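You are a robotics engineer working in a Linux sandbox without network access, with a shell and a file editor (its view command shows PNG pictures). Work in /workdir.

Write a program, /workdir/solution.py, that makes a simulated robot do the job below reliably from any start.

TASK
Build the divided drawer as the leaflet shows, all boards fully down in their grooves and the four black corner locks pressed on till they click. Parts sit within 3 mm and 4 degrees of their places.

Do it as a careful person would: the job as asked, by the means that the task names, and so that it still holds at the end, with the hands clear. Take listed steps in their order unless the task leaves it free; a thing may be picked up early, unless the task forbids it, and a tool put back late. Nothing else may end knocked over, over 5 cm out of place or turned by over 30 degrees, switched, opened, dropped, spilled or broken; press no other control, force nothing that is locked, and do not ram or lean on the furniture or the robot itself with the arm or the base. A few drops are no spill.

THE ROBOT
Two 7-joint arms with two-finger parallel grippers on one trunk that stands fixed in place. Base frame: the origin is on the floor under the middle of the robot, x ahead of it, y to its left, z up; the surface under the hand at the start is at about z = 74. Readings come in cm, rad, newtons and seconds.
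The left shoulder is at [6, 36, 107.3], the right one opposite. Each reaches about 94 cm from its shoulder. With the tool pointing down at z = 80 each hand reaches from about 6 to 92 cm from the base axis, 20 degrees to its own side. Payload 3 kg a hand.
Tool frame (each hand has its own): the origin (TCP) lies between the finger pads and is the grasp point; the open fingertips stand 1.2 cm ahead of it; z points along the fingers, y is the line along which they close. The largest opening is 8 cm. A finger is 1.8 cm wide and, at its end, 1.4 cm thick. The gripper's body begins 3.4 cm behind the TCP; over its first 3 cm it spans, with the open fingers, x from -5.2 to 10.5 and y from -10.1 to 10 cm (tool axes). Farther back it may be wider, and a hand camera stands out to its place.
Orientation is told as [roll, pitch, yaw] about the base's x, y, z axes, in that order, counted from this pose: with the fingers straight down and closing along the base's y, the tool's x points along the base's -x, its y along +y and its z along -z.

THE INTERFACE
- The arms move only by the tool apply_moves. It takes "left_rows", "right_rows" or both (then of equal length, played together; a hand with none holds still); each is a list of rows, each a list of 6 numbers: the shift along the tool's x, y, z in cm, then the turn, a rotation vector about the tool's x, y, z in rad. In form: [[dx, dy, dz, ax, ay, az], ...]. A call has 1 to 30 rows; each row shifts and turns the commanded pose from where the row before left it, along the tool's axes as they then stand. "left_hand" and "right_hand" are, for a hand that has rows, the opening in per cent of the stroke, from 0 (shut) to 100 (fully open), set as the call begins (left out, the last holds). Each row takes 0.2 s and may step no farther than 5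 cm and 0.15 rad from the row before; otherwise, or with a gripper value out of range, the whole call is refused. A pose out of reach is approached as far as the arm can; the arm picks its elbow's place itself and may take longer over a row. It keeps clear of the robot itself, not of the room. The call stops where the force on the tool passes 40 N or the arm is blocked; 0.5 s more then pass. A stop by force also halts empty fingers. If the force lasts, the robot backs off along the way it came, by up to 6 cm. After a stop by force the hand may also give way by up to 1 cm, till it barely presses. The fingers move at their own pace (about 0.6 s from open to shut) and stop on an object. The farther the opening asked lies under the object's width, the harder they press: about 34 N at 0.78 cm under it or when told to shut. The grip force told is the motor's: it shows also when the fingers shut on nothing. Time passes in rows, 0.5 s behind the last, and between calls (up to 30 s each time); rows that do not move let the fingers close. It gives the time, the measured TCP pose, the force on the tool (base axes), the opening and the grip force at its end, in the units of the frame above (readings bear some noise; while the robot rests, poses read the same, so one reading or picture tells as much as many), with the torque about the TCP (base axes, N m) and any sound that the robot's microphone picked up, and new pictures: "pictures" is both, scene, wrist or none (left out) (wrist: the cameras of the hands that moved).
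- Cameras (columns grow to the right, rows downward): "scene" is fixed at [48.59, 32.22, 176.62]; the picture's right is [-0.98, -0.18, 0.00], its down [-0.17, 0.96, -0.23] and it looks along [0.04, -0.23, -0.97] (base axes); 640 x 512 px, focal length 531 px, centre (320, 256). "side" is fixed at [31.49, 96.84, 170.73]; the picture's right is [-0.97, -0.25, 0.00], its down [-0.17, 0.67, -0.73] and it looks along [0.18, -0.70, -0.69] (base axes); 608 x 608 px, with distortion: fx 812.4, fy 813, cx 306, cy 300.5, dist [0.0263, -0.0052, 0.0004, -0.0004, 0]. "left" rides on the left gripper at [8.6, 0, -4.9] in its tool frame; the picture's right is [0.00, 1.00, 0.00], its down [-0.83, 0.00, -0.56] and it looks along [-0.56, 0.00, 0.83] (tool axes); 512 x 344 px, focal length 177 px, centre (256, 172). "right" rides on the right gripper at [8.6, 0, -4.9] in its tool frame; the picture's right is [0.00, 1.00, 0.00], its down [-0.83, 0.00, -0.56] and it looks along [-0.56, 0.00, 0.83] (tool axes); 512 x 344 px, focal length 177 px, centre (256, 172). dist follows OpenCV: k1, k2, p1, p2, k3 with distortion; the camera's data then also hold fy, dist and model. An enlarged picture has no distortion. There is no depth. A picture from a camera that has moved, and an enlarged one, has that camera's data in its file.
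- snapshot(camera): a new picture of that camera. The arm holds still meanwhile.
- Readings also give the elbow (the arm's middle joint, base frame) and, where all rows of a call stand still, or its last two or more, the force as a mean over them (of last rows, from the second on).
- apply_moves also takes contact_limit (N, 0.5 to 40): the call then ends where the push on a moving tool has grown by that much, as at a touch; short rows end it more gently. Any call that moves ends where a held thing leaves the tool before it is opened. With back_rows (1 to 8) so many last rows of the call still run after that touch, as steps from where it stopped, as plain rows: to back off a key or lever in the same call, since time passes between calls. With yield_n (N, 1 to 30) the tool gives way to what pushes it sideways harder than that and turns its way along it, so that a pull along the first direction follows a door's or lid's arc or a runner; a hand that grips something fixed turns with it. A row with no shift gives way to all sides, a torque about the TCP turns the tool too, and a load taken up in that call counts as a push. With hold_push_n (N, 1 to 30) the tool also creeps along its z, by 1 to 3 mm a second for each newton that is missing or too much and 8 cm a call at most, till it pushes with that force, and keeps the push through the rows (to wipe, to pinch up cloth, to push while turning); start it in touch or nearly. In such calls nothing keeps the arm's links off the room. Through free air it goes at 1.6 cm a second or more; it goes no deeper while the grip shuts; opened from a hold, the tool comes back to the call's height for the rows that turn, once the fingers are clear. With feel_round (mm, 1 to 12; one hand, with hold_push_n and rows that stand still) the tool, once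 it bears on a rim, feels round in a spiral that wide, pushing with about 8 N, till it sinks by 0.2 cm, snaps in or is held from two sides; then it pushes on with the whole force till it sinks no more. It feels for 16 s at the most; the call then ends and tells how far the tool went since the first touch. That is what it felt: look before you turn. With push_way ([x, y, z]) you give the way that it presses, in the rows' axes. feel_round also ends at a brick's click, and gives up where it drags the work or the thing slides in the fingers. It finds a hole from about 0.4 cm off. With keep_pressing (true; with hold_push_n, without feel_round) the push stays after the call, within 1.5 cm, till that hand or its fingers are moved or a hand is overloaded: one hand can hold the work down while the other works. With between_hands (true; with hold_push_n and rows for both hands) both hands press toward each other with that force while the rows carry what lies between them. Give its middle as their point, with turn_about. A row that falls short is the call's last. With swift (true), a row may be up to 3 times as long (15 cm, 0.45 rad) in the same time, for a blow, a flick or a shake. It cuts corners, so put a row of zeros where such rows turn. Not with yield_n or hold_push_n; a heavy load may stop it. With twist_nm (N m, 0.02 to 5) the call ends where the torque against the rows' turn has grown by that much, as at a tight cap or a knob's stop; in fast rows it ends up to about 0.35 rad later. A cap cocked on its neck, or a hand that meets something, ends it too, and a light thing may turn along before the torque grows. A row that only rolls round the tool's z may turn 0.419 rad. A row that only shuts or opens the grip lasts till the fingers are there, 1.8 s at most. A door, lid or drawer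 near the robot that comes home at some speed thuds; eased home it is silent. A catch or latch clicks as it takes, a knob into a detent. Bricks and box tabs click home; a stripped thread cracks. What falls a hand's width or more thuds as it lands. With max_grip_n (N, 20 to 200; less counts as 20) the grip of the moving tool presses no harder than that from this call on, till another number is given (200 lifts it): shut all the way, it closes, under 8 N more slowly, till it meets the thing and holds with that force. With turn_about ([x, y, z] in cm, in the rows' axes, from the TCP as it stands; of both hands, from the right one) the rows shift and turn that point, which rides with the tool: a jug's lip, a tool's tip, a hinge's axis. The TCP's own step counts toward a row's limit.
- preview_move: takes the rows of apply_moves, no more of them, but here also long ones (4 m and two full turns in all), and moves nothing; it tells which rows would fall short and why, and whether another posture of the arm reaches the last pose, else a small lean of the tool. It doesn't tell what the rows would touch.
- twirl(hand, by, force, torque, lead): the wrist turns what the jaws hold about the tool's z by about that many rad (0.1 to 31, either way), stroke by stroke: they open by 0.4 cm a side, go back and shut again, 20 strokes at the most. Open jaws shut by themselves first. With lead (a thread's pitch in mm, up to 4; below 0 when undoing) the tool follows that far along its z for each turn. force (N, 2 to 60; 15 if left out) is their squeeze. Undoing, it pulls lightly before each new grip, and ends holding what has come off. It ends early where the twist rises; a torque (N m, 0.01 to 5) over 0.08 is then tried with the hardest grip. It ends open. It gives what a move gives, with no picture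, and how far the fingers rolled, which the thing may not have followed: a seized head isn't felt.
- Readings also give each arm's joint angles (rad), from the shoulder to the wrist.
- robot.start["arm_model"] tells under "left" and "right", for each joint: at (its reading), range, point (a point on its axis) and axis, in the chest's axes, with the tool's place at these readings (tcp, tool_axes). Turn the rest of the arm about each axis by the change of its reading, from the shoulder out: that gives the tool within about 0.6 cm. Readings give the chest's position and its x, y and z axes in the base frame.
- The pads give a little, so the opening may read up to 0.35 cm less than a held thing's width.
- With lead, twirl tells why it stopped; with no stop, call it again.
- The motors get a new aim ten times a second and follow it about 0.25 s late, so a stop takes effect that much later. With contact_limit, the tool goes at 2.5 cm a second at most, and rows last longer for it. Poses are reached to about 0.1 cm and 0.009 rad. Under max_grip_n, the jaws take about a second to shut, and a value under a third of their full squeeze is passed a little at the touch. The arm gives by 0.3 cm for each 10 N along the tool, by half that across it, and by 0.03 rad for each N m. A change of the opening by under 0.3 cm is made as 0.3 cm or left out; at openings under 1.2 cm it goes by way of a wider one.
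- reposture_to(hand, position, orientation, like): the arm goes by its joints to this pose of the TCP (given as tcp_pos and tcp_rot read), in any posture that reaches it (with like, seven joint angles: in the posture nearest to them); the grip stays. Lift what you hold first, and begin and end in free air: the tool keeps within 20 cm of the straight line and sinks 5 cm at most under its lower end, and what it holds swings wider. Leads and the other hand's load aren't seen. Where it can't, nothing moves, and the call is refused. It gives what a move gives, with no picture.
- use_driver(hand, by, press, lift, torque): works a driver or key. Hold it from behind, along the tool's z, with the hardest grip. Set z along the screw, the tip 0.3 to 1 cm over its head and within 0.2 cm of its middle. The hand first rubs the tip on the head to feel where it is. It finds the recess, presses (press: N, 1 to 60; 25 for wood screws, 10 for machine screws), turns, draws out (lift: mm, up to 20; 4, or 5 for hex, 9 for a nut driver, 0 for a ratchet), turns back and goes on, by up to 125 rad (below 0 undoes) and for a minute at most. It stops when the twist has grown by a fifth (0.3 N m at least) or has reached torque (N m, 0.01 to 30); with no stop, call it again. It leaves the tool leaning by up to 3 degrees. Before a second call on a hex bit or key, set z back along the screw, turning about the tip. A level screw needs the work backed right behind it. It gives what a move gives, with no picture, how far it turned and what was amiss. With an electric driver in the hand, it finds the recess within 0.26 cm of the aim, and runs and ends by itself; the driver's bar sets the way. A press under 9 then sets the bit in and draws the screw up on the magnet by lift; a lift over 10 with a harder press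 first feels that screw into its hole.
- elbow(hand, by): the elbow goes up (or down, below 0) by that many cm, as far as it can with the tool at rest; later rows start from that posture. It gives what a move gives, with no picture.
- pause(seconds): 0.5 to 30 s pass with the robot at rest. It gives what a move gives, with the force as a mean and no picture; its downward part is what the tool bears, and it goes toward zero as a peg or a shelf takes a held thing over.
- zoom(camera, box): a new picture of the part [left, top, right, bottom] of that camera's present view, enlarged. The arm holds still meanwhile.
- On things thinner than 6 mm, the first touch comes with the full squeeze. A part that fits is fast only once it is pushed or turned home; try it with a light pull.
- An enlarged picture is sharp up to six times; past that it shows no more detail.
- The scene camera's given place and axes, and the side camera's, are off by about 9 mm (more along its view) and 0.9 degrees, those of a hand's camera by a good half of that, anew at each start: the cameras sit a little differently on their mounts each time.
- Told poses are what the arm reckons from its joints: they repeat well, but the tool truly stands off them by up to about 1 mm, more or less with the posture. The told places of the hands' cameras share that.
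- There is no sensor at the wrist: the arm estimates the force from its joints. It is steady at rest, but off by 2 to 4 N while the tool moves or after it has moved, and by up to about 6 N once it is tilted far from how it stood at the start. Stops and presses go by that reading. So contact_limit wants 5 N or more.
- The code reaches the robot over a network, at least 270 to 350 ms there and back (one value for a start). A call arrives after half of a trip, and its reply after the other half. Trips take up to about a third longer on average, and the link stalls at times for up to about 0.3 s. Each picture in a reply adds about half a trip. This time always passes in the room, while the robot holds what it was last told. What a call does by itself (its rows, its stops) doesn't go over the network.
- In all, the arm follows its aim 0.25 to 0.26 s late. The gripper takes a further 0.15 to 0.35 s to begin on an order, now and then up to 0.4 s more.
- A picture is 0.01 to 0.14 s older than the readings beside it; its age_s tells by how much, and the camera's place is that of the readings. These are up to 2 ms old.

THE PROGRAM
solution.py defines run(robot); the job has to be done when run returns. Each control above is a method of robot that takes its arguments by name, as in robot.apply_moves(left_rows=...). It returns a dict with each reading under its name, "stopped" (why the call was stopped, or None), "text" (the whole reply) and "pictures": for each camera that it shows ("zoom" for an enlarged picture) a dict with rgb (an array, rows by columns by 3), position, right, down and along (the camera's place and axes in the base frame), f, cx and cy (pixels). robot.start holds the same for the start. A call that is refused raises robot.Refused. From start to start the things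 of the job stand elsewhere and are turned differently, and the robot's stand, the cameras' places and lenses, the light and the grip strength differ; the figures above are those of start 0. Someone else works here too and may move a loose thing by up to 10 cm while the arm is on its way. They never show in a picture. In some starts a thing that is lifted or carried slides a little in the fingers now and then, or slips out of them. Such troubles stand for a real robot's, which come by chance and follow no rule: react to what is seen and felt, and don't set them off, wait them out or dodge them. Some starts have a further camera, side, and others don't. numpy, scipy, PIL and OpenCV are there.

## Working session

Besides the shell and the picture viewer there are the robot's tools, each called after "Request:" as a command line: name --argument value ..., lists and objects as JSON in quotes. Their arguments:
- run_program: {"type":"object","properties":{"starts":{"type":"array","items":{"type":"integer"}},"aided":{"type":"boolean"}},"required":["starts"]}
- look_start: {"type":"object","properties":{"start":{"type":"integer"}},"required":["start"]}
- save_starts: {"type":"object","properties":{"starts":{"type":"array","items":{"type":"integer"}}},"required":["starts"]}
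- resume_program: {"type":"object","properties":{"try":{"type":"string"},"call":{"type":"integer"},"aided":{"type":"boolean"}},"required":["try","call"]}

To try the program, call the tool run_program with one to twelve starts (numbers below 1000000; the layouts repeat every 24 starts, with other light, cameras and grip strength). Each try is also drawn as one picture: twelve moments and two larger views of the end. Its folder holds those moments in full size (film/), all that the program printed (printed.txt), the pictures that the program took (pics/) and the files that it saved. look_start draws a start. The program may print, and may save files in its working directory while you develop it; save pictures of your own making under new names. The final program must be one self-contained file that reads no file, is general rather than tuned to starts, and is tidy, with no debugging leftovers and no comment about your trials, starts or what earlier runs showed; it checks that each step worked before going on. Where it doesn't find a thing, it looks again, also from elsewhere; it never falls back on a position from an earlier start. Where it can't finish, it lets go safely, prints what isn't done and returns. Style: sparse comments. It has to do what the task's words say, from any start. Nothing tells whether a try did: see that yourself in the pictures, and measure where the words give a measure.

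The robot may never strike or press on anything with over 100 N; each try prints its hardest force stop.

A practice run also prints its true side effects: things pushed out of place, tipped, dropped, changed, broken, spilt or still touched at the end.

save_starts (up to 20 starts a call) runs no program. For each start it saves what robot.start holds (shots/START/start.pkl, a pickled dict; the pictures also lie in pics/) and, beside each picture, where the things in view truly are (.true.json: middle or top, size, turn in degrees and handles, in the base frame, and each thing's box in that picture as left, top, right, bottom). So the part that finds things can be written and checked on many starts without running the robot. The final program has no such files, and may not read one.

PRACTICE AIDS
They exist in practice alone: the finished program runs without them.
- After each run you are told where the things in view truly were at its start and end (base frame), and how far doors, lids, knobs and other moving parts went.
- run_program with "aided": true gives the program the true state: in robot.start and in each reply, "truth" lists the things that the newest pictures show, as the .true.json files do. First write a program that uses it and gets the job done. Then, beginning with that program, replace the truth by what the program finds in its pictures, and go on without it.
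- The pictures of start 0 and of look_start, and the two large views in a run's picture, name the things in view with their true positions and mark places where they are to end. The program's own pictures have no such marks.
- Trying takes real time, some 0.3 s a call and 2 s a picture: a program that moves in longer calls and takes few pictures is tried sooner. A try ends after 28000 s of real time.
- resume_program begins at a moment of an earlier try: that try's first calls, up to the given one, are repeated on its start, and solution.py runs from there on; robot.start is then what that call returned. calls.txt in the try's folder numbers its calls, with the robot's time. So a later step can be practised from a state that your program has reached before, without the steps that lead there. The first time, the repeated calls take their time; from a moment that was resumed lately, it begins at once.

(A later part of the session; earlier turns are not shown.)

Request:
run_program --starts '[1,3,5,7]' --aided true

```text
start 1: the program ran to its end; ended at 255 s after 99 calls; force stops 0; side effects: none; picture: runs/017_start1/film.png
truly, at the start (base frame, cm): drawer front middle [65.6, 36.4, 77.6], turned -180.0 degrees; drawer back middle [65.6, 30.8, 77.2], turned -180.0 degrees; long divider middle [65.6, 27.1, 76.8], turned 0.0 degrees; long divider middle [65.6, 23.7, 76.8], turned 0.0 degrees; long divider middle [61.8, -15.5, 76.8], turned -4.0 degrees; short divider middle [61.6, -19.0, 76.8], turned -4.0 degrees; short divider middle [61.4, -22.4, 76.8], turned -4.0 degrees; short divider middle [61.2, -25.9, 76.8], turned -4.0 degrees; corner lock middle [44.5, -23.5, 74.6], turned -20.0 degrees; corner lock middle [74.0, -31.8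, 74.6], turned 89.0 degrees; corner lock middle [80.9, -17.5, 74.6], turned -122.0 degrees; corner lock middle [84.9, -11.0, 74.6], turned 97.0 degrees; narrow board holder middle [61.5, -20.7, 74.9], turned -94.0 degrees; blue valve middle [73.0, -38.5, 76.7], turned -90.0 degrees; drawer base middle [63.3, 3.6, 77.4], turned -90.0 degrees; wide board holder middle [65.6, 29.6, 74.9], turned -90.0 degrees
truly, at the end (base frame, cm): drawer front middle [49.4, 3.7, 77.1], turned -90.0 degrees; drawer back middle [74.3, 3.5, 77.5], turned -90.0 degrees; long divider middle [66.1, 27.1, 76.8], turned 0.0 degrees; long divider middle [62.5, 3.5, 77.1], turned -90.0 degrees; long divider middle [56.9, 3.6, 77.1], turned 90.0 degrees; short divider middle [61.6, -19.0, 76.8], turned -4.0 degrees; short divider middle [61.4, -22.4, 76.8], turned -4.0 degrees; short divider middle [61.2, -25.9, 76.8], turned -4.0 degrees; corner lock middle [44.5, -23.5, 74.6], turned -20.0 degrees; corner lock middle [74.0, -31.8, 74.6], turned 89.0 degrees; corner lock middle [80.9, -17.5, 74.6], turned -122.0 degrees; corner lock middle [84.9, -11.0, 74.6], turned 97.0 degrees
truly, parts that move: jack crank turns from 0 (shut) to 5400 (open) degrees: -0 at the start, -0 to -0 on the way, -0 at the end
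Not done: it slipped out of the fingers. Parts not fitted: {'long divider': 1, 'short divider': 3, 'corner lock': 4}

start 3: the program ran to its end; ended at 233 s after 93 calls; force stops 0; side effects: none; picture: runs/017_start3/film.png
truly, at the start (base frame, cm): drawer front middle [44.0, -0.3, 77.6], turned -180.0 degrees; drawer back middle [44.0, -5.9, 77.2], turned -180.0 degrees; long divider middle [44.0, -9.6, 76.8], turned 0.0 degrees; long divider middle [44.0, -13.0, 76.8], turned 0.0 degrees; long divider middle [46.5, -51.4, 76.8], turned 0.0 degrees; short divider middle [46.5, -54.9, 76.8], turned 0.0 degrees; short divider middle [46.5, -58.4, 76.8], turned 0.0 degrees; short divider middle [46.5, -61.9, 76.8], turned 0.0 degrees; corner lock middle [28.4, -52.4, 74.6], turned 29.0 degrees; corner lock middle [36.7, -68.0, 74.6], turned -113.0 degrees; corner lock middle [29.4, -37.1, 74.6], turned -32.0 degrees; corner lock middle [68.6, -56.6, 74.6], turned 15.0 degrees; drawer base middle [48.3, -31.4, 77.4], turned -90.0 degrees; narrow board holder middle [46.5, -56.6, 74.9], turned -90.0 degrees; drawer leaflet middle [75.3, -25.9, 87.3], turned -85.0 degrees; wide board holder middle [44.0, -7.1, 74.9], turned -90.0 degrees
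truly, at the end (base frame, cm): drawer front middle [34.5, -31.2, 77.1], turned -90.0 degrees; drawer back middle [59.5, -31.2, 77.5], turned -90.0 degrees; long divider middle [47.7, -31.2, 77.1], turned -90.0 degrees; long divider middle [44.0, -13.0, 76.8], turned 0.0 degrees; long divider middle [42.0, -31.2, 77.1], turned 90.0 degrees; short divider middle [46.5, -54.9, 76.8], turned 0.0 degrees; short divider middle [46.5, -58.4, 76.8], turned 0.0 degrees; short divider middle [46.5, -61.9, 76.8], turned 0.0 degrees; corner lock middle [28.4, -52.4, 74.6], turned 29.0 degrees; corner lock middle [36.7, -68.0, 74.6], turned -113.0 degrees; corner lock middle [29.4, -37.1, 74.6], turned -32.0 degrees; corner lock middle [68.6, -56.6, 74.6], turned 15.0 degrees
Not done: no hand can bring the long divider to its place. Parts not fitted: {'long divider': 1, 'short divider': 3, 'corner lock': 4}

start 5: the program ran to its end; ended at 1138 s after 386 calls; force stops 0; side effects: none; picture: runs/017_start5/film.png
truly, at the start (base frame, cm): drawer front middle [54.7, 25.6, 77.6], turned -180.0 degrees; drawer back middle [54.8, 20.0, 77.2], turned -180.0 degrees; long divider middle [54.8, 16.3, 76.8], turned 0.0 degrees; long divider middle [54.8, 12.9, 76.8], turned 0.0 degrees; long divider middle [49.5, -25.0, 76.8], turned -1.0 degrees; short divider middle [49.4, -28.5, 76.8], turned -1.0 degrees; short divider middle [49.4, -32.0, 76.8], turned -1.0 degrees; short divider middle [49.4, -35.5, 76.8], turned -1.0 degrees; corner lock middle [35.1, -8.7, 74.6], turned 48.0 degrees; corner lock middle [69.4, -28.3, 74.6], turned 87.0 degrees; corner lock middle [34.6, -38.2, 74.6], turned 61.0 degrees; corner lock middle [37.2, -17.1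, 74.6], turned -139.0 degrees; wide board holder middle [54.8, 18.8, 74.9], turned -90.0 degrees; drawer leaflet middle [85.3, -3.4, 87.3], turned -100.0 degrees; narrow board holder middle [49.4, -30.3, 74.9], turned -91.0 degrees; drawer base middle [53.2, -6.4, 77.4], turned -90.0 degrees
truly, at the end (base frame, cm): drawer front middle [39.4, -6.3, 77.1], turned -90.0 degrees; drawer back middle [64.5, -6.1, 77.5], turned -90.0 degrees; long divider middle [58.3, -6.1, 77.1], turned -90.0 degrees; long divider middle [52.7, -6.2, 77.1], turned 90.0 degrees; long divider middle [47.1, -6.2, 77.1], turned 90.0 degrees; short divider middle [52.7, -12.8, 77.1], turned 0.0 degrees; short divider middle [52.7, -6.2, 77.1], turned 0.0 degrees; short divider middle [52.7, 0.4, 77.1], turned 0.0 degrees; corner lock middle [35.1, -8.7, 74.6], turned 48.0 degrees; corner lock middle [64.4, 7.8, 80.9], turned 106.0 degrees; corner lock middle [64.5, -20.2, 80.9], turned 76.0 degrees; corner lock middle [37.2, -17.1, 74.6], turned -139.0 degrees
Not done: the locks don't click onto their studs. Parts not fitted: {'corner lock': 2}

start 7: the program ran to its end; ended at 600 s after 277 calls; force stops 0; side effects: none; picture: runs/017_start7/film.png
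truly, at the start (base frame, cm): drawer front middle [50.6, 29.8, 77.6], turned 180.0 degrees; drawer back middle [50.5, 24.2, 77.2], turned 180.0 degrees; long divider middle [50.5, 20.5, 76.8], turned 0.0 degrees; long divider middle [50.5, 17.1, 76.8], turned 0.0 degrees; long divider middle [46.5, -21.4, 76.8], turned 0.0 degrees; short divider middle [46.5, -24.9, 76.8], turned 0.0 degrees; short divider middle [46.5, -28.4, 76.8], turned 0.0 degrees; short divider middle [46.5, -31.9, 76.8], turned 0.0 degrees; corner lock middle [31.9, -31.5, 74.6], turned -46.0 degrees; corner lock middle [31.2, -25.9, 74.6], turned 135.0 degrees; corner lock middle [31.7, -36.4, 74.6], turned -82.0 degrees; corner lock middle [64.5, -30.0, 74.6], turned -155.0 degrees; wide board holder middle [50.5, 23.0, 74.9], turned -90.0 degrees; narrow board holder middle [46.5, -26.6, 74.9], turned -90.0 degrees; blue valve middle [58.0, -43.5, 76.7], turned -90.0 degrees; drawer base middle [48.3, -1.4, 77.4], turned -90.0 degrees
truly, at the end (base frame, cm): drawer front middle [34.5, -1.3, 77.1], turned -90.0 degrees; drawer back middle [59.6, -1.3, 77.5], turned -90.0 degrees; long divider middle [53.4, -1.3, 77.1], turned 90.0 degrees; long divider middle [47.8, -1.3, 77.1], turned -90.0 degrees; long divider middle [42.2, -1.3, 77.1], turned -90.0 degrees; short divider middle [47.8, -7.9, 77.1], turned 0.0 degrees; short divider middle [47.8, -1.3, 77.1], turned 0.0 degrees; short divider middle [47.9, 5.3, 77.1], turned 0.0 degrees; corner lock middle [59.6, 12.6, 80.9], turned -38.0 degrees; corner lock middle [59.4, -15.4, 80.9], turned 15.0 degrees; corner lock middle [31.7, -36.4, 74.6], turned -82.0 degrees; corner lock middle [36.8, -15.1, 80.9], turned -161.0 degrees
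truly, parts that move: jack crank turns from 0 (shut) to 5400 (open) degrees: -0 at the start, -0 to -0 on the way, -0 at the end
Not done: no hand can bring a lock to its stud. Parts not fitted: {'corner lock': 1}
```

```bash
cd /workdir; cat dev/plan.out; echo; cat runs/017_start1/trace.txt | cut -c1-220 | tail -50
```

```text
0 l4.9/0.33(6) l4.9/0.33(7) l4.7/0.33(12) l4.7/0.15(9) l4.7/0.33(8) l3.3/0.33(10) l3.3/0.33(7) l3.3/0.33(4)
    l[-17, -25]>1 t0.20(12.1,4.6) c1 r[19, -32]>0 t0.35(8.6,4.6) c2 r[8, -36]>2 t0.20(23.9,12.6) c1 r[17, -17]>3 t0.00(12.4,15.7) c3 15
1 l4.9/0.33(6) l4.9/0.33(4) l4.7/0.33(5) l4.7/0.15(16) l4.7/0.33(8) l3.3/0.45(5) r3.3/0.33(8) r3.3/0.33(9)
    r[-18, -27]>1 t0.20(16.1,4.7) c1 r[11, -35]>0 t0.60(9.2,3.3) c4 r[18, -21]>2 t0.20(4.9,6.9) c1 r[22, -15]>3 t0.35(3.0,14.3) c5 5
2 l4.9/0.33(7) l4.9/0.33(8) l4.7/0.33(10) l4.7/0.15(9) l4.7/0.33(9) l3.3/0.33(6) l3.3/0.33(8) l3.3/0.33(5)
    l[-18, -24]>1 t0.20(13.2,4.7) c1 r[15, -24]>0 t0.35(12.0,4.6) c2 r[19, -31]>2 t0.20(10.8,12.6) c0 r[21, -26]>3 t0.20(7.0,13.0) c1 4
3 l4.9/0.33(5) r4.9/0.33(16) r4.7/0.33(9) r4.7/0.15(12) r4.7/0.33(5) r3.3/0.33(17) r3.3/0.33(17) r3.3/0.33(19)
    r[21, -25]>3 t0.20(10.9,5.7) c1 r[-19, -21]>0 t0.35(6.9,16.5) c1 r[-11, -37]>1 t0.20(18.4,22.6) c1 l[-18, -6]>2 t0.20(5.0,20.1) c1 9
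4 l4.9/-0.20(6) r4.9/0.33(19) r4.7/0.33(9) r4.7/0.15(7) r4.7/0.33(8) r3.3/0.33(19) r3.3/0.33(17) r3.3/0.33(17)
    r[-16, -32]>3 t0.20(20.9,10.6) c1 r[17, -24]>1 t0.35(8.0,16.8) c1 r[18, -8]>2 t0.20(15.2,5.3) c1 l[-17, -2]>0 t0.80(2.8,5.2) c5 14
5 l4.9/0.33(9) l4.9/0.33(7) l4.7/0.33(6) l4.7/0.15(18) l4.7/0.33(10) l3.3/0.45(5) r3.3/0.33(18) r3.3/0.33(17)
    r[17, -22]>0 t0.20(11.6,5.5) c0 r[-18, -32]>1 t0.35(6.8,12.4) c1 r[-17, -2]>3 t0.20(11.2,7.6) c1 r[-15, -11]>2 t0.20(7.4,20.9) c1 38
6 l4.9/0.33(5) r4.9/0.33(18) r4.7/0.33(9) r4.7/0.15(14) r4.7/0.33(5) r3.3/0.33(17) r3.3/0.33(17) r3.3/0.33(18)
    r[-16, -24]>3 t0.20(8.5,5.7) c1 r[-12, -36]>1 t0.20(18.2,22.6) c1 r[16, -34]>0 t0.20(14.0,22.9) c1 l[-17, -9]>2 t0.60(4.3,20.0) c2 14
7 l4.9/0.33(8) l4.9/0.33(9) l4.7/0.33(9) l4.7/0.15(19) l4.7/0.33(10) l3.3/0.33(8) l3.3/0.33(5) r3.3/0.33(15)
    r[17, -29]>0 t0.20(17.8,5.8) c0 r[-16, -24]>1 t0.35(6.7,15.7) c1 r[-16, -30]>3 t0.35(6.4,6.6) c1 r[-16, -35]>2 t0.35(6.3,17.0) c1 12
8 r4.9/0.33(6) l4.9/0.33(7) l4.7/0.15(10) l4.7/0.33(11) r4.7/0.33(6) r3.3/0.33(5) r3.3/0.15(7) r3.3/0.15(6)
    l[-18, -14]>1 t0.35(4.9,3.9) c2 r[-20, -28]>0 t0.35(14.3,4.4) c2 r[8, -37]>3 t0.70(0.9,12.0) c7 r[12, -30]>2 t0.60(0.3,19.0) c12 13
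9 l4.9/0.33(5) r4.9/0.33(17) r4.7/0.33(9) r4.7/0.15(14) r4.7/0.33(5) r3.3/0.33(17) r3.3/0.33(17) r3.3/0.33(18)
    r[-17, -26]>3 t0.20(8.9,5.6) c1 r[-7, -35]>1 t0.20(21.9,22.7) c1 r[7, -36]>0 t0.20(19.5,23.0) c0 r[18, -16]>2 t0.00(18.7,7.4) c2 25
10 l4.9/0.33(8) l4.9/0.33(6) l4.7/0.15(19) l4.7/0.33(10) l4.7/0.45(5) r3.3/0.33(18) r3.3/0.33(15) r3.3/0.33(11)
    l[-16, -19]>0 t0.35(13.2,5.5) c1 r[-20, -30]>1 t0.20(8.0,9.7) c1 r[16, -34]>3 t0.20(9.5,13.4) c1 r[10, -18]>2 t0.20(5.0,13.9) c1 16
11 l4.9/0.15(5) l4.9/0.33(7) l4.7/0.33(5) l4.7/0.15(14) l4.7/0.33(10) r3.3/-0.20(9) r3.3/-0.20(8) r3.3/-0.20(6)
    l[-18, -25]>1 t0.20(5.5,4.9) c1 r[-19, -36]>0 t0.70(5.3,4.4) c3 r[0, -35]>2 t0.60(3.6,12.6) c2 SLIDE4.0 l[26, -17]>3 t0.70(0.8,6.2) c8 12
12 l4.9/0.33(6) SLIDE4.0 l4.9/-0.20(2) l4.7/0.15(14) l4.7/0.33(9) r4.7/-0.20(5) r3.3/0.33(7) r3.3/0.33(6) r3.3/0.33(4)
    r[-18, -28]>1 t0.35(25.1,4.6) c2 l[-17, -14]>0 t0.20(12.4,3.8) c2 l[-16, -8]>2 t0.20(14.0,11.4) c1 r[15, -32]>3 t0.35(3.9,13.1) c4 18
13 l4.9/0.33(6) l4.9/0.33(7) l4.7/0.33(8) l4.7/0.15(21) l4.7/0.33(8) l3.3/0.33(9) l3.3/0.33(6) l3.3/0.45(4)
    l[-18, -30]>1 t0.20(8.6,4.6) c1 l[-15, -37]>0 t0.35(5.4,11.6) c1 r[21, -30]>2 t0.20(8.8,12.6) c1 r[14, -34]>3 t0.20(18.9,13.0) c1 4
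14 l4.9/0.33(7) l4.9/0.33(9) l4.7/0.33(7) l4.7/0.15(19) l4.7/0.33(19) l3.3/0.33(5) r3.3/0.33(6) r3.3/0.33(5)
    r[-16, -9]>0 t0.20(7.1,5.8) c0 r[-16, -32]>1 t0.35(6.4,15.8) c1 l[-18, -23]>3 t0.20(12.0,17.1) c1 l[-19, -18]>2 t0.20(17.2,7.8) c1 11
15 l4.9/0.33(6) l4.9/0.33(4) l4.7/0.33(4) l4.7/0.15(9) l4.7/0.33(8) r3.3/0.33(9) r3.3/0.33(8) r3.3/0.33(7)
    r[-14, -35]>1 t0.20(18.2,4.7) c1 l[-19, -25]>0 t0.20(8.4,5.4) c1 l[-17, -12]>2 t0.20(19.2,12.3) c1 r[16, -31]>3 t0.20(5.0,13.8) c1 12
16 l4.9/0.33(8) l4.9/0.33(9) l4.7/0.33(10) l4.7/0.15(10) l4.7/0.33(10) l3.3/0.33(7) l3.3/0.33(4) r3.3/0.33(6)
    r[16, -32]>0 t0.20(19.0,5.8) c0 r[-17, -6]>1 t0.35(8.8,15.8) c1 l[-16, -17]>3 t0.20(16.9,17.1) c1 r[8, -19]>2 t0.50(10.4,12.8) c1 29
17 l4.9/0.33(12) l4.9/0.33(9) l4.7/0.15(12) l4.7/0.33(13) r4.7/0.33(4) r3.3/0.15(5) r3.3/-0.20(9) r3.3/-0.20(7)
    r[-18, -29]>1 t0.50(11.2,4.5) c3 r[-19, -8]>3 t0.20(4.3,12.7) c1 l[-17, -3]>0 t0.35(12.8,14.7) c1 r[4, -35]>2 t0.70(2.9,19.7) c4 17
18 r4.9/0.33(7) r4.9/0.33(18) r4.7/0.33(13) r4.7/0.15(6) r4.7/0.33(6) r3.3/0.33(23) r3.3/0.33(22) r3.3/0.33(22)
    r[-16, -30]>3 t0.20(19.0,12.2) c1 r[-20, -19]>1 t0.20(9.8,16.9) c1 l[-18, 4]>2 t0.20(6.8,13.4) c1 r[19, -8]>0 t-0.20(17.3,16.8) c4 19
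19 l4.9/0.33(8) l4.9/0.33(9) l4.7/0.33(9) l4.7/0.15(10) l4.7/0.33(10) l3.3/0.33(9) l3.3/0.33(6) r3.3/0.33(7)
    r[15, -30]>0 t0.20(19.7,5.8) c0 r[20, -36]>1 t0.20(14.9,19.0) c1 r[-5, -35]>3 t0.20(10.2,5.8) c1 r[-18, -31]>2 t0.50(6.8,19.3) c1 5
20 l4.9/0.33(7) l-3.3/0.45(2) l4.7/0.15(14) l4.7/0.33(7) r4.7/0.15(5) r3.3/0.33(7) r3.3/0.33(6) r3.3/0.33(6)
    l[-17, -2]>0 t0.35(16.6,4.4) c2 r[-13, -34]>1 t0.35(25.8,4.9) c1 r[-15, -29]>3 t0.20(22.1,12.2) c1 r[18, -34]>2 t0.70(5.5,5.2) c1 6
21 l4.9/0.33(7) l-3.3/0.45(2) l4.7/0.15(14) l4.7/0.33(7) r4.7/0.33(4) r3.3/0.33(7) r3.3/0.33(7) r3.3/0.33(6)
    l[-19, -24]>0 t0.35(5.1,4.5) c2 r[-15, -36]>1 t0.35(23.5,5.0) c1 r[13, -31]>3 t0.20(4.8,13.8) c1 r[13, -23]>2 t0.20(4.8,7.4) c1 4
22 l4.9/0.33(8) SLIDE4.0 r-3.3/0.45(3) r4.7/0.33(7) l4.7/0.15(6) l4.7/-0.20(4) r3.3/0.33(7) r3.3/0.33(7) r3.3/0.33(5)
    l[-18, -9]>0 t0.35(11.0,3.7) c3 r[-16, -30]>1 t0.20(25.5,4.6) c2 r[3, -36]>3 t0.20(9.3,10.8) c1 r[20, -33]>2 t0.70(1.0,6.1) c6 6
23 l4.9/0.33(7) l4.9/-0.20(2) l4.7/0.15(14) l4.7/0.33(7) r4.7/0.33(4) r3.3/0.33(9) r3.3/0.33(7) r3.3/0.33(7)
    l[-16, -5]>0 t0.35(17.0,4.5) c2 r[-17, -29]>1 t0.35(22.0,5.1) c1 r[2, -36]>3 t0.20(15.4,12.2) c1 r[19, -16]>2 t0.80(1.9,6.4) c6 9

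[39 32] align 0.22 -3/2,2 slack 6.9
[40 32] guarded -3.0 went [ 0.03 -0.01 -3.02] z 79.36 F [ 0.17  0.37 -2.77] gap 2.48 
[41 32] grip [-6.186 -0.     2.957] gap 1.19
[45 33] gauge 0.108 [ 0.038  0.076  0.005 -0.    -0.001  0.002] 0.59 gap 1.19
[45 33] track drawer True [ 0.039  0.059 -0.    -0.    -0.003 -0.002] 0.99
[45 33] pic 8 track
[46 33] align 0.42 13/16,16 2/3,-3 slack 4.7
[47 33] guarded -2.88 went [-0.05 -0.13 -2.95] z 83.79 F [ 0.11  2.07 -1.13] gap 1.19 
[49 33] gauge 0.057 [-0.019 -0.015 -0.003  0.    -0.    -0.003] 0.69 gap 1.19
[50 33] guarded -4.73 went [ 0.1  -0.01 -4.11] z 79.68 F [-0.2 -0.9 -0.1] gap 1.19 STOP
[54 34] INSPECT back down
[54 34] pic 9 inspect
[54 34] PLAN long divider left holder slot [0.   5.25] hold [ 4.7 -0.   4. ] tilt 0.33 camx 1 slack 5.1 18.7 cost 0.4
[56 34] track holder True [ 0.064  0.083  0.068  0.001 -0.001 -0.001] 1.09
[56 34] pic 10 track
[57 34] align 0.96 -4/6,10 slack 5.5
[58 34] guarded -2.95 went [ 0.01  0.01 -2.93] z 78.6 F [ 1.18 -0.07 -1.92] gap 1.89 
[59 34] grip [-5.737 -0.     2.307] gap 0.59
[63 35] gauge 0.117 [ 0.041  0.074 -0.003  0.     0.    -0.003] 0.74 gap 0.59
[63 35] track drawer True [ 0.011 -0.031 -0.011  0.     0.001  0.   ] 1.08
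[63 35] pic 11 track
[64 35] align 0.92 27/-5,14 0/-4,-7 slack 19.7
[65 35] guarded -2.9 went [-0.08 -0.02 -2.93] z 83.08 F [ 3.14  0.53 -1.04] gap 0.59 
[67 35] gauge 0.025 [ 0.015 -0.012 -0.007  0.     0.    -0.   ] 0.72 gap 0.59
[68 35] guarded -4.77 went [ 0.07 -0.12 -4.16] z 78.92 F [ 0.7  0.7 -2.6] gap 0.59 STOP
[72 36] INSPECT long divider down
[72 36] pic 12 inspect
[72 36] PLAN long divider left holder slot [ 0.   -5.95] hold [-4.7  0.   4. ] tilt 0.15 camx -1 slack 20.9 15.9 cost 0.7
[74 36] track holder True [-0.03  -0.064 -0.028 -0.001  0.001  0.   ] 0.99
[74 36] pic 13 track
[75 36] align 0.68 3/-4,-7 slack 21.3
[76 36] guarded -3.04 went [-0.02  0.02 -3.  ] z 78.58 F [-0.54  1.51 -0.73] gap 1.89 
[77 36] grip [-5.305  0.     3.26 ] gap 0.59
[81 36] gauge 0.132 [ 0.071 -0.093  0.013  0.     0.    -0.001] 0.74 gap 0.59
[81 37] track drawer True [ 0.042  0.027 -0.063  0.001 -0.    -0.001] 1.11
[81 37] pic 14 track
[82 37] align 0.72 -8/0,-9 2/2,-6 slack 16.9
[83 37] guarded -2.87 went [-0.04 -0.03 -2.94] z 82.98 F [ 1.99  0.98 -2.73] gap 0.59 
[85 37] gauge 0.072 [-0.046  0.033  0.001 -0.     0.001 -0.002] 0.72 gap 0.59
[86 37] guarded -4.73 went [ 0.1  -0.07 -4.11] z 78.87 F [0.1 1.  0. ] gap 0.59 STOP
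[90 37] INSPECT long divider down
[90 37] pic 15 inspect
[90 37] PLAN long divider left holder slot [ 0.   -2.55] hold [ 4.7 -0.   4. ] tilt 0.33 camx 1 slack 7.5 9.2 cost 0.3
[92 38] track holder True [ 0.032  0.031  0.041 -0.002 -0.001 -0.001] 1.04
[92 38] pic 16 track
[93 38] align 0.59 -9/0,4 slack 7.5
[94 38] guarded -2.97 went [ 0.04  0.05 -3.04] z 78.51 F [ 0.75  0.43 -1.71] gap 1.89 
[95 38] grip [-5.677  0.     2.252] gap 0.59
[97 38]   ! apply_moves stopped in row 3 (left hand): the held thing left the tool; the commanded pose is now the measured one [] {'left_wrist_force': [0.5, 0.5, -1.9]}
[99 38] END
```

```bash
cd /workdir; cat runs/017_start3/trace.txt | cut -c1-220 | tail -32
```

```text
[54 34] pic 8 inspect
[54 34] PLAN long divider right holder slot [0.   5.25] hold [-4.7  0.   4. ] tilt 0.33 camx -1 slack 17.3 9.0 cost 0.3
[56 34] track holder True [ 0.027 -0.011 -0.045  0.001  0.001 -0.   ] 1.05
[56 34] pic 9 track
[57 34] align 0.46 2/5,4 slack 16.9
[58 34] guarded -2.98 went [-0.03 -0.01 -3.  ] z 78.44 F [-0.37 -1.08  0.45] gap 1.9 
[59 34] grip [-5.78  -0.     2.241] gap 0.6
[63 34] gauge 0.07 [-0.053 -0.008  0.025 -0.     0.001 -0.003] 0.76 gap 0.6
[63 35] track drawer True [-0.079 -0.013 -0.031  0.001  0.    -0.   ] 0.92
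[63 35] pic 10 track
[65 35] align 0.54 13/3,-4 3/-12,7 2/4,-3 slack 7.9
[66 35] guarded -3.31 went [ 0.05 -0.09 -3.28] z 83.03 F [0.98 0.44 0.53] gap 0.6 
[68 35] gauge 0.071 [-0.061 -0.021  0.009  0.     0.     0.001] 0.76 gap 0.6
[69 35] guarded -4.83 went [-0.06  0.04 -4.29] z 78.74 F [ 0.  -0.7  0.1] gap 0.6 STOP
[73 36] INSPECT long divider down
[73 36] pic 11 inspect
[73 36] PLAN long divider right holder slot [ 0.   -2.55] hold [ 4.7 -0.   4. ] tilt 0.15 camx 1 slack 12.5 13.8 cost 0.8
[75 36] track holder True [ 0.042  0.06   0.013 -0.     0.     0.   ] 0.97
[75 36] pic 12 track
[76 36] align 0.39 3/4,0 slack 12.6
[77 36] guarded -2.99 went [ 0.01  0.02 -2.93] z 78.53 F [-1.13 -0.6  -0.92] gap 1.9 
[78 36] grip [-5.289  0.     3.316] gap 0.6
[82 37] gauge 0.051 [-0.032  0.015  0.028  0.    -0.    -0.001] 0.79 gap 0.6
[82 37] track drawer True [-0.005 -0.022 -0.021 -0.     0.003 -0.001] 1.01
[82 37] pic 13 track
[84 37] align 0.78 -16/12,-7 -3/-4,18 1/-6,-6 slack 12.9
[85 37] guarded -3.31 went [ 0.05 -0.03 -3.37] z 82.98 F [ 0.24  0.51 -0.34] gap 0.6 
[87 37] gauge 0.028 [ 0.014 -0.    -0.016  0.     0.001 -0.001] 0.8 gap 0.6
[88 37] guarded -4.74 went [ 0.08 -0.05 -4.13] z 78.85 F [-0.3 -0.4  1. ] gap 0.6 STOP
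[92 38] INSPECT long divider down
[92 38] pic 14 inspect
[93 40] END
```

View /workdir/runs/017_start1/film.png

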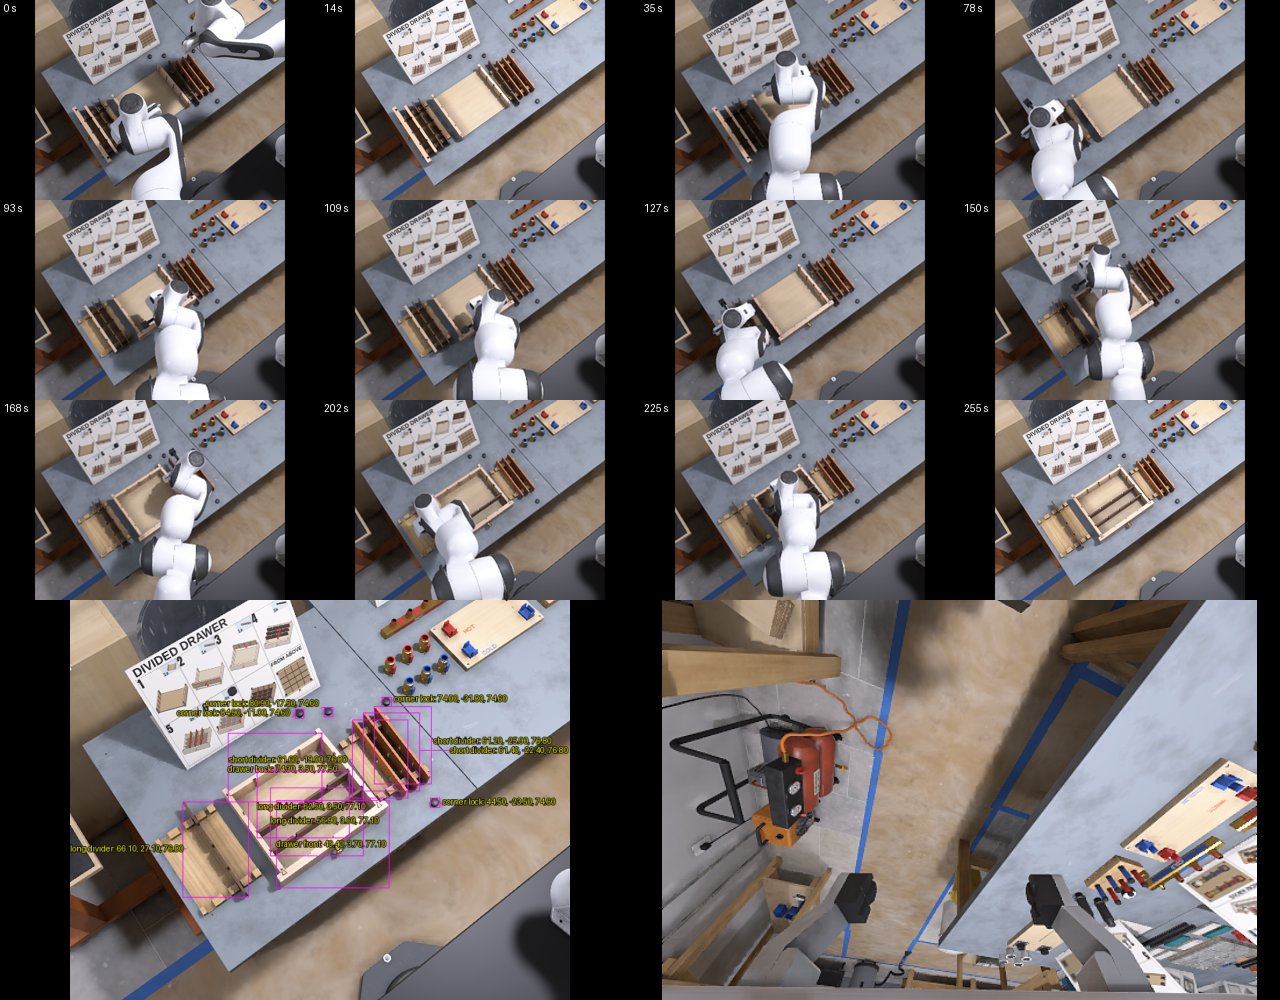

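```bash
cd /workdir; tail -6 runs/017_start1/calls.txt | cut -c1-600; ls runs/017_start1; echo; grep -n -A200 'PLAN lock' runs/017_start5/trace.txt | grep -v ' pic ' | cut -c1-200 | head -120
```

```text
94 239.9 s apply_moves
95 241.4 s apply_moves
96 243.5 s apply_moves
97 245.0 s apply_moves
98 252.1 s apply_moves
99 255.0 s apply_moves
calls.txt
d000_survey.jpg
d001_cal.jpg
d002_survey.jpg
d003_track.jpg
d004_gauge.jpg
d005_track.jpg
d006_inspect.jpg
d007_track.jpg
d008_track.jpg
d009_inspect.jpg
d010_track.jpg
d011_track.jpg
d012_inspect.jpg
d013_track.jpg
d014_track.jpg
d015_inspect.jpg
d016_track.jpg
film
film.png
log.pkl
pics
printed.txt
solution.py
trace.txt

140:[169 58] PLAN lock right (69.32,-28.19,74.00,0.00) grasp (69.37,-28.04,75.53,-105.00) tilt 0.2 stud (11.8, 14.05) (64.27,7.97,81.74,-90.00) slack 14.1 4.9 cost 0.8
141-[173 58] fit_lock [ 69.325 -28.19   74.001] 0.54 (69.35,-28.33,74.00,-0.00)
143-[174 58] align 0.72 4/-4,-4 slack 14.4
144-[175 58] guarded -2.21 went [ 0.01 -0.01 -2.17] z 75.56 F [-1.5   0.9  -0.23] gap 3.8 
145-[177 58] take_lock True 2.07
146-[180 58] track drawer True [ 0.082 -0.102  0.022 -0.001  0.003  0.003] 0.93
148-[183 58] align 0.51 6/-4,-4 6/-3,-3 -1/-5,-5 3/0,0 slack 5.0
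149-[184 58] guarded -1.6 went [ 0.   -0.1  -0.96] z 82.29 F [-0.8 -0.1 -0.6] gap 2.07 STOP
150-[185 58] guarded -0.25 went [0.01 0.02 0.03] z 82.32 F [-3.28 -4.46  5.23] gap 2.07 
151-[186 58] guarded -0.25 went [ 0.    0.03 -0.03] z 82.29 F [-4.63 -5.04  8.32] gap 2.07 
152-[187 58] guarded -0.25 went [ 0.03  0.05 -0.39] z 81.9 F [-4.   -4.48  6.75] gap 2.07 
153-[188 58] guarded -0.25 went [ 0.01  0.   -0.02] z 81.88 F [-5.99 -4.63 10.69] gap 2.07 
154-[189 58] guarded -0.25 went [ 0.01  0.02 -0.03] z 81.85 F [-7.93 -7.58 14.69] gap 2.05 
155-[190 58] guarded -0.25 went [ 0.    0.   -0.03] z 81.82 F [-6.17 -5.61 17.  ] gap 2.05 
156-[191 58]   ! apply_moves None ['heard: snap'] {'right_wrist_force': [-7.5, -6.5, 19.5]}
157-[191 58] guarded -0.25 went [ 0.    0.03 -0.16] z 81.66 F [-7.57 -6.4  19.91] gap 2.05 
158-[194 58] press_lock True
159:[194 71] PLAN lock right (34.60,-38.23,74.00,0.00) grasp (34.76,-38.23,75.53,180.00) tilt 0.2 stud (11.8, -14.05) (64.56,-20.31,81.79,-165.00) slack 6.2 15.7 cost 0.3
160-[197 71] fit_lock [ 34.604 -38.233  74.001] 0.49 (34.48,-38.22,73.99,-0.00)
162-[198 71] align 0.54 -3/-4,-4 slack 5.4
163-[199 71] guarded -2.14 went [-0.04  0.01 -2.16] z 75.5 F [-1.9   1.87 -0.24] gap 3.76 
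164-[201 71] take_lock True 2.09
165-[204 71] track drawer True [ 0.007  0.137  0.023  0.005 -0.003 -0.   ] 1.05
167-[205 71] align 0.35 -1/-7,-7 -2/-2,-2 slack 15.7
168-[206 71] guarded -1.6 went [ 0.03  0.01 -1.34] z 81.84 F [-5.09 -0.27  4.86] gap 2.09 
169-[207 71] guarded -0.25 went [ 0.01  0.   -0.03] z 81.81 F [-7.91 -0.77 11.81] gap 2.09 
170-[208 71]   ! apply_moves None ['heard: snap'] {'right_wrist_force': [-10.6, -0.6, 16.0]}
171-[208 71] guarded -0.25 went [-0.02  0.01 -0.09] z 81.72 F [-10.22  -0.88  15.41] gap 2.09 
172-[211 71] press_lock True
173:[211 84] PLAN lock right (37.23,-17.13,74.00,0.00) grasp (37.08,-17.13,75.53,-0.00) tilt 0.2 stud (-10.8, -13.8) (41.65,-19.99,81.81,-22.50) slack 7.4 8.4 cost 1.1
174-[214 84] fit_lock [ 37.233 -17.133  74.001] 0.0 (37.29,-16.79,74.00,0.00)
176-[214 84] take_lock False 3.8
177-[217 84] spots scene [[35.0, -9.0], [37.0, -17.2], [44.0, 10.3], [39.0, -5.0], [48.3, 30.5], [68.8, -21.2], [40.5, 11.0], [64.3, 10.0], [68.8, 8.8], [39.5, -8.2]]
178-[218 84] fit_lock [35.05  -8.962 74.   ] 0.63 (35.08,-8.70,74.00,0.00)
180-[219 85] fit_lock [ 37.05  -17.212  74.   ] 0.61 (37.23,-17.13,74.00,0.00)
182:[219 97] PLAN lock right (37.23,-17.13,74.00,0.00) grasp (37.08,-17.13,75.53,-0.00) tilt 0.2 stud (-10.8, -13.8) (41.65,-19.99,81.81,-22.50) slack 7.4 8.4 cost 1.6
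183-[224 97] fit_lock [ 37.232 -17.134  74.001] 0.0 (37.20,-17.39,74.00,-0.00)
185-[224 97] take_lock False 3.8
186-[227 97] spots scene [[35.0, -9.0], [37.0, -17.2], [44.0, 10.3], [39.0, -5.0], [48.3, 30.5], [68.8, -21.2], [40.5, 11.0], [64.3, 10.0], [68.8, 8.8], [39.5, -8.2]]
187-[228 97] fit_lock [35.05  -8.962 74.   ] 0.64 (35.08,-8.70,74.00,0.00)
189-[229 98] fit_lock [ 37.05  -17.212  74.   ] 0.62 (37.23,-17.13,74.00,0.00)
191:[229 109] PLAN lock right (37.23,-17.13,74.00,0.00) grasp (37.07,-17.13,75.53,-0.00) tilt 0.2 stud (-10.8, -13.8) (41.65,-19.99,81.81,-22.50) slack 7.4 8.4 cost 1.6
192-[234 110] fit_lock [ 37.232 -17.134  74.001] 0.0 (37.35,-16.86,74.00,0.00)
194-[234 110] take_lock False 3.8
195-[237 110] spots scene [[35.0, -9.0], [37.0, -17.2], [44.0, 10.3], [39.0, -4.7], [48.3, 30.5], [68.8, -21.2], [40.5, 11.0], [64.3, 10.0], [68.8, 8.8], [39.5, -8.2]]
196-[238 110] fit_lock [35.05  -8.962 74.   ] 0.63 (35.08,-8.70,74.00,0.00)
198-[239 110] fit_lock [ 37.05  -17.212  74.   ] 0.62 (37.23,-17.13,74.00,0.00)
200:[239 122] PLAN lock right (37.23,-17.13,74.00,0.00) grasp (37.07,-17.13,75.53,-0.00) tilt 0.2 stud (-10.8, -13.8) (41.65,-19.99,81.81,-22.50) slack 7.4 8.4 cost 1.6
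201-[244 122] fit_lock [ 37.232 -17.134  74.001] 0.0 (37.35,-17.06,74.00,0.00)
203-[244 122] take_lock False 3.8
204-[247 122] spots scene [[35.0, -9.0], [37.0, -17.2], [44.0, 10.3], [39.0, -5.0], [48.3, 30.5], [68.8, -21.2], [40.5, 11.0], [64.3, 10.0], [68.8, 8.8], [39.8, -22.2]]
205-[248 123] fit_lock [35.05  -8.962 74.   ] 0.63 (35.08,-8.70,74.00,0.00)
207-[249 123] fit_lock [ 37.05  -17.212  74.   ] 0.62 (37.23,-17.13,74.00,0.00)
209:[249 134] PLAN lock right (37.23,-17.13,74.00,0.00) grasp (37.07,-17.13,75.53,-0.00) tilt 0.2 stud (-10.8, -13.8) (41.65,-19.99,81.81,-22.50) slack 7.4 8.4 cost 1.6
210-[254 134] fit_lock [ 37.232 -17.134  74.001] 0.0 (37.25,-16.90,74.00,0.00)
212-[254 134] take_lock False 3.8
213-[257 134] spots scene [[35.0, -9.0], [37.0, -17.2], [44.0, 10.3], [39.0, -5.0], [48.3, 30.5], [68.8, -21.2], [40.5, 11.0], [64.3, 10.0], [68.8, 8.8], [39.5, -8.2]]
214-[258 135] fit_lock [35.05  -8.962 74.   ] 0.63 (35.08,-8.70,74.00,0.00)
216-[259 135] fit_lock [ 37.05  -17.212  74.   ] 0.62 (37.23,-17.13,74.00,0.00)
218:[259 146] PLAN lock right (37.23,-17.13,74.00,0.00) grasp (37.08,-17.13,75.53,-0.00) tilt 0.2 stud (-10.8, -13.8) (41.65,-19.99,81.81,-22.50) slack 7.4 8.4 cost 1.6
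219-[264 146] fit_lock [ 37.232 -17.134  74.001] 0.0 (37.33,-17.80,74.00,-0.00)
221-[264 146] take_lock False 3.8
222-[267 146] spots scene [[35.0, -9.0], [37.0, -17.2], [44.0, 10.3], [39.0, -5.0], [48.0, 30.5], [68.8, -21.2], [40.5, 11.0], [64.3, 10.0], [68.8, 8.8], [39.5, -8.2]]
223-[268 146] fit_lock [35.05  -8.962 74.   ] 0.63 (35.08,-8.70,74.00,0.00)
225-[269 146] fit_lock [ 37.05  -17.212  74.   ] 0.61 (37.23,-17.13,74.00,0.00)
227:[269 158] PLAN lock right (37.23,-17.13,74.00,0.00) grasp (37.08,-17.13,75.53,-0.00) tilt 0.2 stud (-10.8, -13.8) (41.65,-19.99,81.81,-22.50) slack 7.4 8.4 cost 1.6
228-[274 158] fit_lock [ 37.232 -17.134  74.001] 0.0 (37.35,-17.06,74.00,0.00)
230-[274 158] take_lock False 3.8
231-[277 158] spots scene [[35.0, -9.0], [37.0, -17.2], [44.0, 10.3], [39.0, -5.0], [48.3, 30.5], [68.8, -21.2], [40.5, 11.0], [64.3, 10.0], [68.8, 8.8], [39.5, -8.2]]
232-[278 158] fit_lock [35.05  -8.962 74.   ] 0.63 (35.08,-8.70,74.00,0.00)
234-[279 159] fit_lock [ 37.05  -17.212  74.   ] 0.62 (37.23,-17.13,74.00,0.00)
236:[279 169] PLAN lock right (37.23,-17.13,74.00,0.00) grasp (37.07,-17.13,75.53,-0.00) tilt 0.2 stud (-10.8, -13.8) (41.65,-19.99,81.81,-22.50) slack 7.4 8.4 cost 1.6
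237-[284 170] fit_lock [ 37.232 -17.134  74.001] 0.0 (37.33,-16.52,74.00,0.00)
239-[284 170] take_lock False 3.8
240-[287 170] spots scene [[35.0, -9.0], [37.0, -17.2], [44.0, 10.3], [39.0, -5.0], [48.3, 30.5], [68.8, -21.2], [40.5, 11.0], [64.3, 10.0], [68.8, 8.8], [39.5, -8.2]]
241-[288 170] fit_lock [35.05  -8.962 74.   ] 0.63 (35.08,-8.70,74.00,0.00)
243-[289 170] fit_lock [ 37.05  -17.212  74.   ] 0.61 (37.23,-17.13,74.00,0.00)
245:[289 181] PLAN lock right (37.23,-17.13,74.00,0.00) grasp (37.08,-17.13,75.53,-0.00) tilt 0.2 stud (-10.8, -13.8) (41.65,-19.99,81.81,-22.50) slack 7.4 8.4 cost 1.6
246-[294 181] fit_lock [ 37.232 -17.134  74.001] 0.0 (37.24,-17.47,74.00,0.00)
248-[294 181] take_lock False 3.8
249-[297 182] spots scene [[35.0, -9.0], [37.0, -17.2], [44.0, 10.3], [39.0, -5.0], [48.3, 30.5], [68.8, -21.2], [40.5, 11.0], [64.3, 10.0], [68.8, 8.8], [39.5, -8.2]]
250-[298 182] fit_lock [35.05  -8.962 74.   ] 0.63 (35.08,-8.70,74.00,0.00)
252-[299 182] fit_lock [ 37.05  -17.212  74.   ] 0.62 (37.23,-17.13,74.00,0.00)
254:[299 194] PLAN lock right (37.23,-17.13,74.00,0.00) grasp (37.07,-17.13,75.53,-0.00) tilt 0.2 stud (-10.8, -13.8) (41.65,-19.99,81.81,-22.50) slack 7.4 8.4 cost 1.6
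255-[304 194] fit_lock [ 37.232 -17.134  74.001] 0.0 (37.29,-15.95,74.00,-0.00)
257-[304 194] take_lock False 3.8
258-[307 194] spots scene [[35.0, -9.0], [37.0, -17.2], [44.0, 10.3], [39.0, -4.7], [48.3, 30.5], [68.8, -21.2], [40.5, 11.0], [64.3, 10.0], [68.8, 8.8], [39.5, -8.2]]
259-[308 194] fit_lock [35.05  -8.962 74.   ] 0.63 (35.08,-8.70,74.00,0.00)
261-[309 194] fit_lock [ 37.05  -17.212  74.   ] 0.61 (37.23,-17.13,74.00,0.00)
263:[309 206] PLAN lock right (37.23,-17.13,74.00,0.00) grasp (37.07,-17.13,75.53,-0.00) tilt 0.2 stud (-10.8, -13.8) (41.65,-19.99,81.81,-22.50) slack 7.4 8.4 cost 1.6
264-[314 206] fit_lock [ 37.232 -17.134  74.001] 0.0 (37.40,-16.39,74.00,0.00)
266-[314 206] take_lock False 3.8
267-[317 206] spots scene [[35.0, -9.0], [37.0, -17.2], [44.0, 10.3], [39.0, -5.0], [48.3, 30.5], [68.8, -21.2], [40.5, 11.0], [64.3, 10.0], [68.8, 8.8], [39.5, -8.2]]
268-[318 206] fit_lock [35.05  -8.962 74.   ] 0.63 (35.08,-8.70,74.00,0.00)
270-[319 206] fit_lock [ 37.05  -17.212  74.   ] 0.62 (37.23,-17.13,74.00,0.00)
272:[319 218] PLAN lock right (37.23,-17.13,74.00,0.00) grasp (37.08,-17.13,75.53,-0.00) tilt 0.2 stud (-10.8, -13.8) (41.65,-19.99,81.81,-22.50) slack 7.4 8.4 cost 1.6
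273-[324 218] fit_lock [ 37.232 -17.134  74.001] 0.0 (37.23,-16.06,74.00,0.00)
275-[324 218] take_lock False 3.8
276-[327 218] spots scene [[35.0, -9.0], [37.0, -17.2], [44.0, 10.3], [39.0, -5.0], [48.3, 30.5], [68.8, -21.2], [40.5, 11.0], [64.3, 10.0], [68.8, 8.8], [43.5, 16.5]]
277-[328 219] fit_lock [35.05  -8.962 74.   ] 0.63 (35.08,-8.70,74.00,0.00)
279-[329 219] fit_lock [ 37.05  -17.212  74.   ] 0.62 (37.23,-17.13,74.00,0.00)
281:[329 230] PLAN lock right (37.23,-17.13,74.00,0.00) grasp (37.07,-17.13,75.53,-0.00) tilt 0.2 stud (-10.8, -13.8) (41.65,-19.99,81.81,-22.50) slack 7.4 8.4 cost 1.6
282-[334 231] fit_lock [ 37.232 -17.134  74.001] 0.0 (37.22,-17.38,74.00,0.00)
284-[334 231] take_lock False 3.8
285-[337 231] spots scene [[35.0, -9.0], [37.0, -17.2], [44.0, 10.3], [39.0, -5.0], [48.0, 30.5], [68.8, -21.2], [40.5, 11.0], [64.3, 10.0], [68.8, 8.8], [39.5, -8.2]]
286-[338 231] fit_lock [35.05  -8.962 74.   ] 0.63 (35.08,-8.70,74.00,0.00)
288-[339 231] fit_lock [ 37.05  -17.212  74.   ] 0.61 (37.23,-17.13,74.00,0.00)
290:[339 242] PLAN lock right (37.23,-17.13,74.00,0.00) grasp (37.08,-17.13,75.53,-0.00) tilt 0.2 stud (-10.8, -13.8) (41.65,-19.99,81.81,-22.50) slack 7.4 8.4 cost 1.6
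291-[344 243] fit_lock [ 37.233 -17.134  74.001] 0.0 (37.40,-18.44,74.00,0.00)
293-[344 243] take_lock False 3.8
294-[347 243] spots scene [[35.0, -9.0], [37.0, -17.2], [44.0, 10.3], [39.0, -5.0], [48.3, 30.5], [68.8, -21.2], [40.5, 11.0], [64.3, 10.0], [68.8, 8.8], [39.5, -8.2]]
295-[348 243] fit_lock [35.05  -8.962 74.   ] 0.63 (35.08,-8.70,74.00,0.00)
297-[349 243] fit_lock [ 37.05  -17.212  74.   ] 0.61 (37.23,-17.13,74.00,0.00)
299:[349 255] PLAN lock right (37.23,-17.13,74.00,0.00) grasp (37.08,-17.13,75.53,-0.00) tilt 0.2 stud (-10.8, -13.8) (41.65,-19.99,81.81,-22.50) slack 7.4 8.4 cost 1.6
300-[354 255] fit_lock [ 37.233 -17.134  74.001] 0.0 (37.33,-17.76,74.00,-0.00)
302-[354 255] take_lock False 3.8
303-[357 255] spots scene [[35.0, -9.0], [37.0, -17.2], [44.0, 10.3], [39.0, -5.0], [48.3, 30.5], [68.8, -21.2], [40.5, 11.0], [64.3, 10.0], [68.8, 8.8], [39.8, -22.2]]
304-[358 255] fit_lock [35.05  -8.962 74.   ] 0.63 (35.08,-8.70,74.00,0.00)
306-[359 256] fit_lock [ 37.05  -17.212  74.   ] 0.62 (37.23,-17.13,74.00,0.00)
308:[359 267] PLAN lock right (37.23,-17.13,74.00,0.00) grasp (37.08,-17.13,75.53,-0.00) tilt 0.2 stud (-10.8, -13.8) (41.65,-19.99,81.81,-22.50) slack 7.4 8.4 cost 1.6
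```

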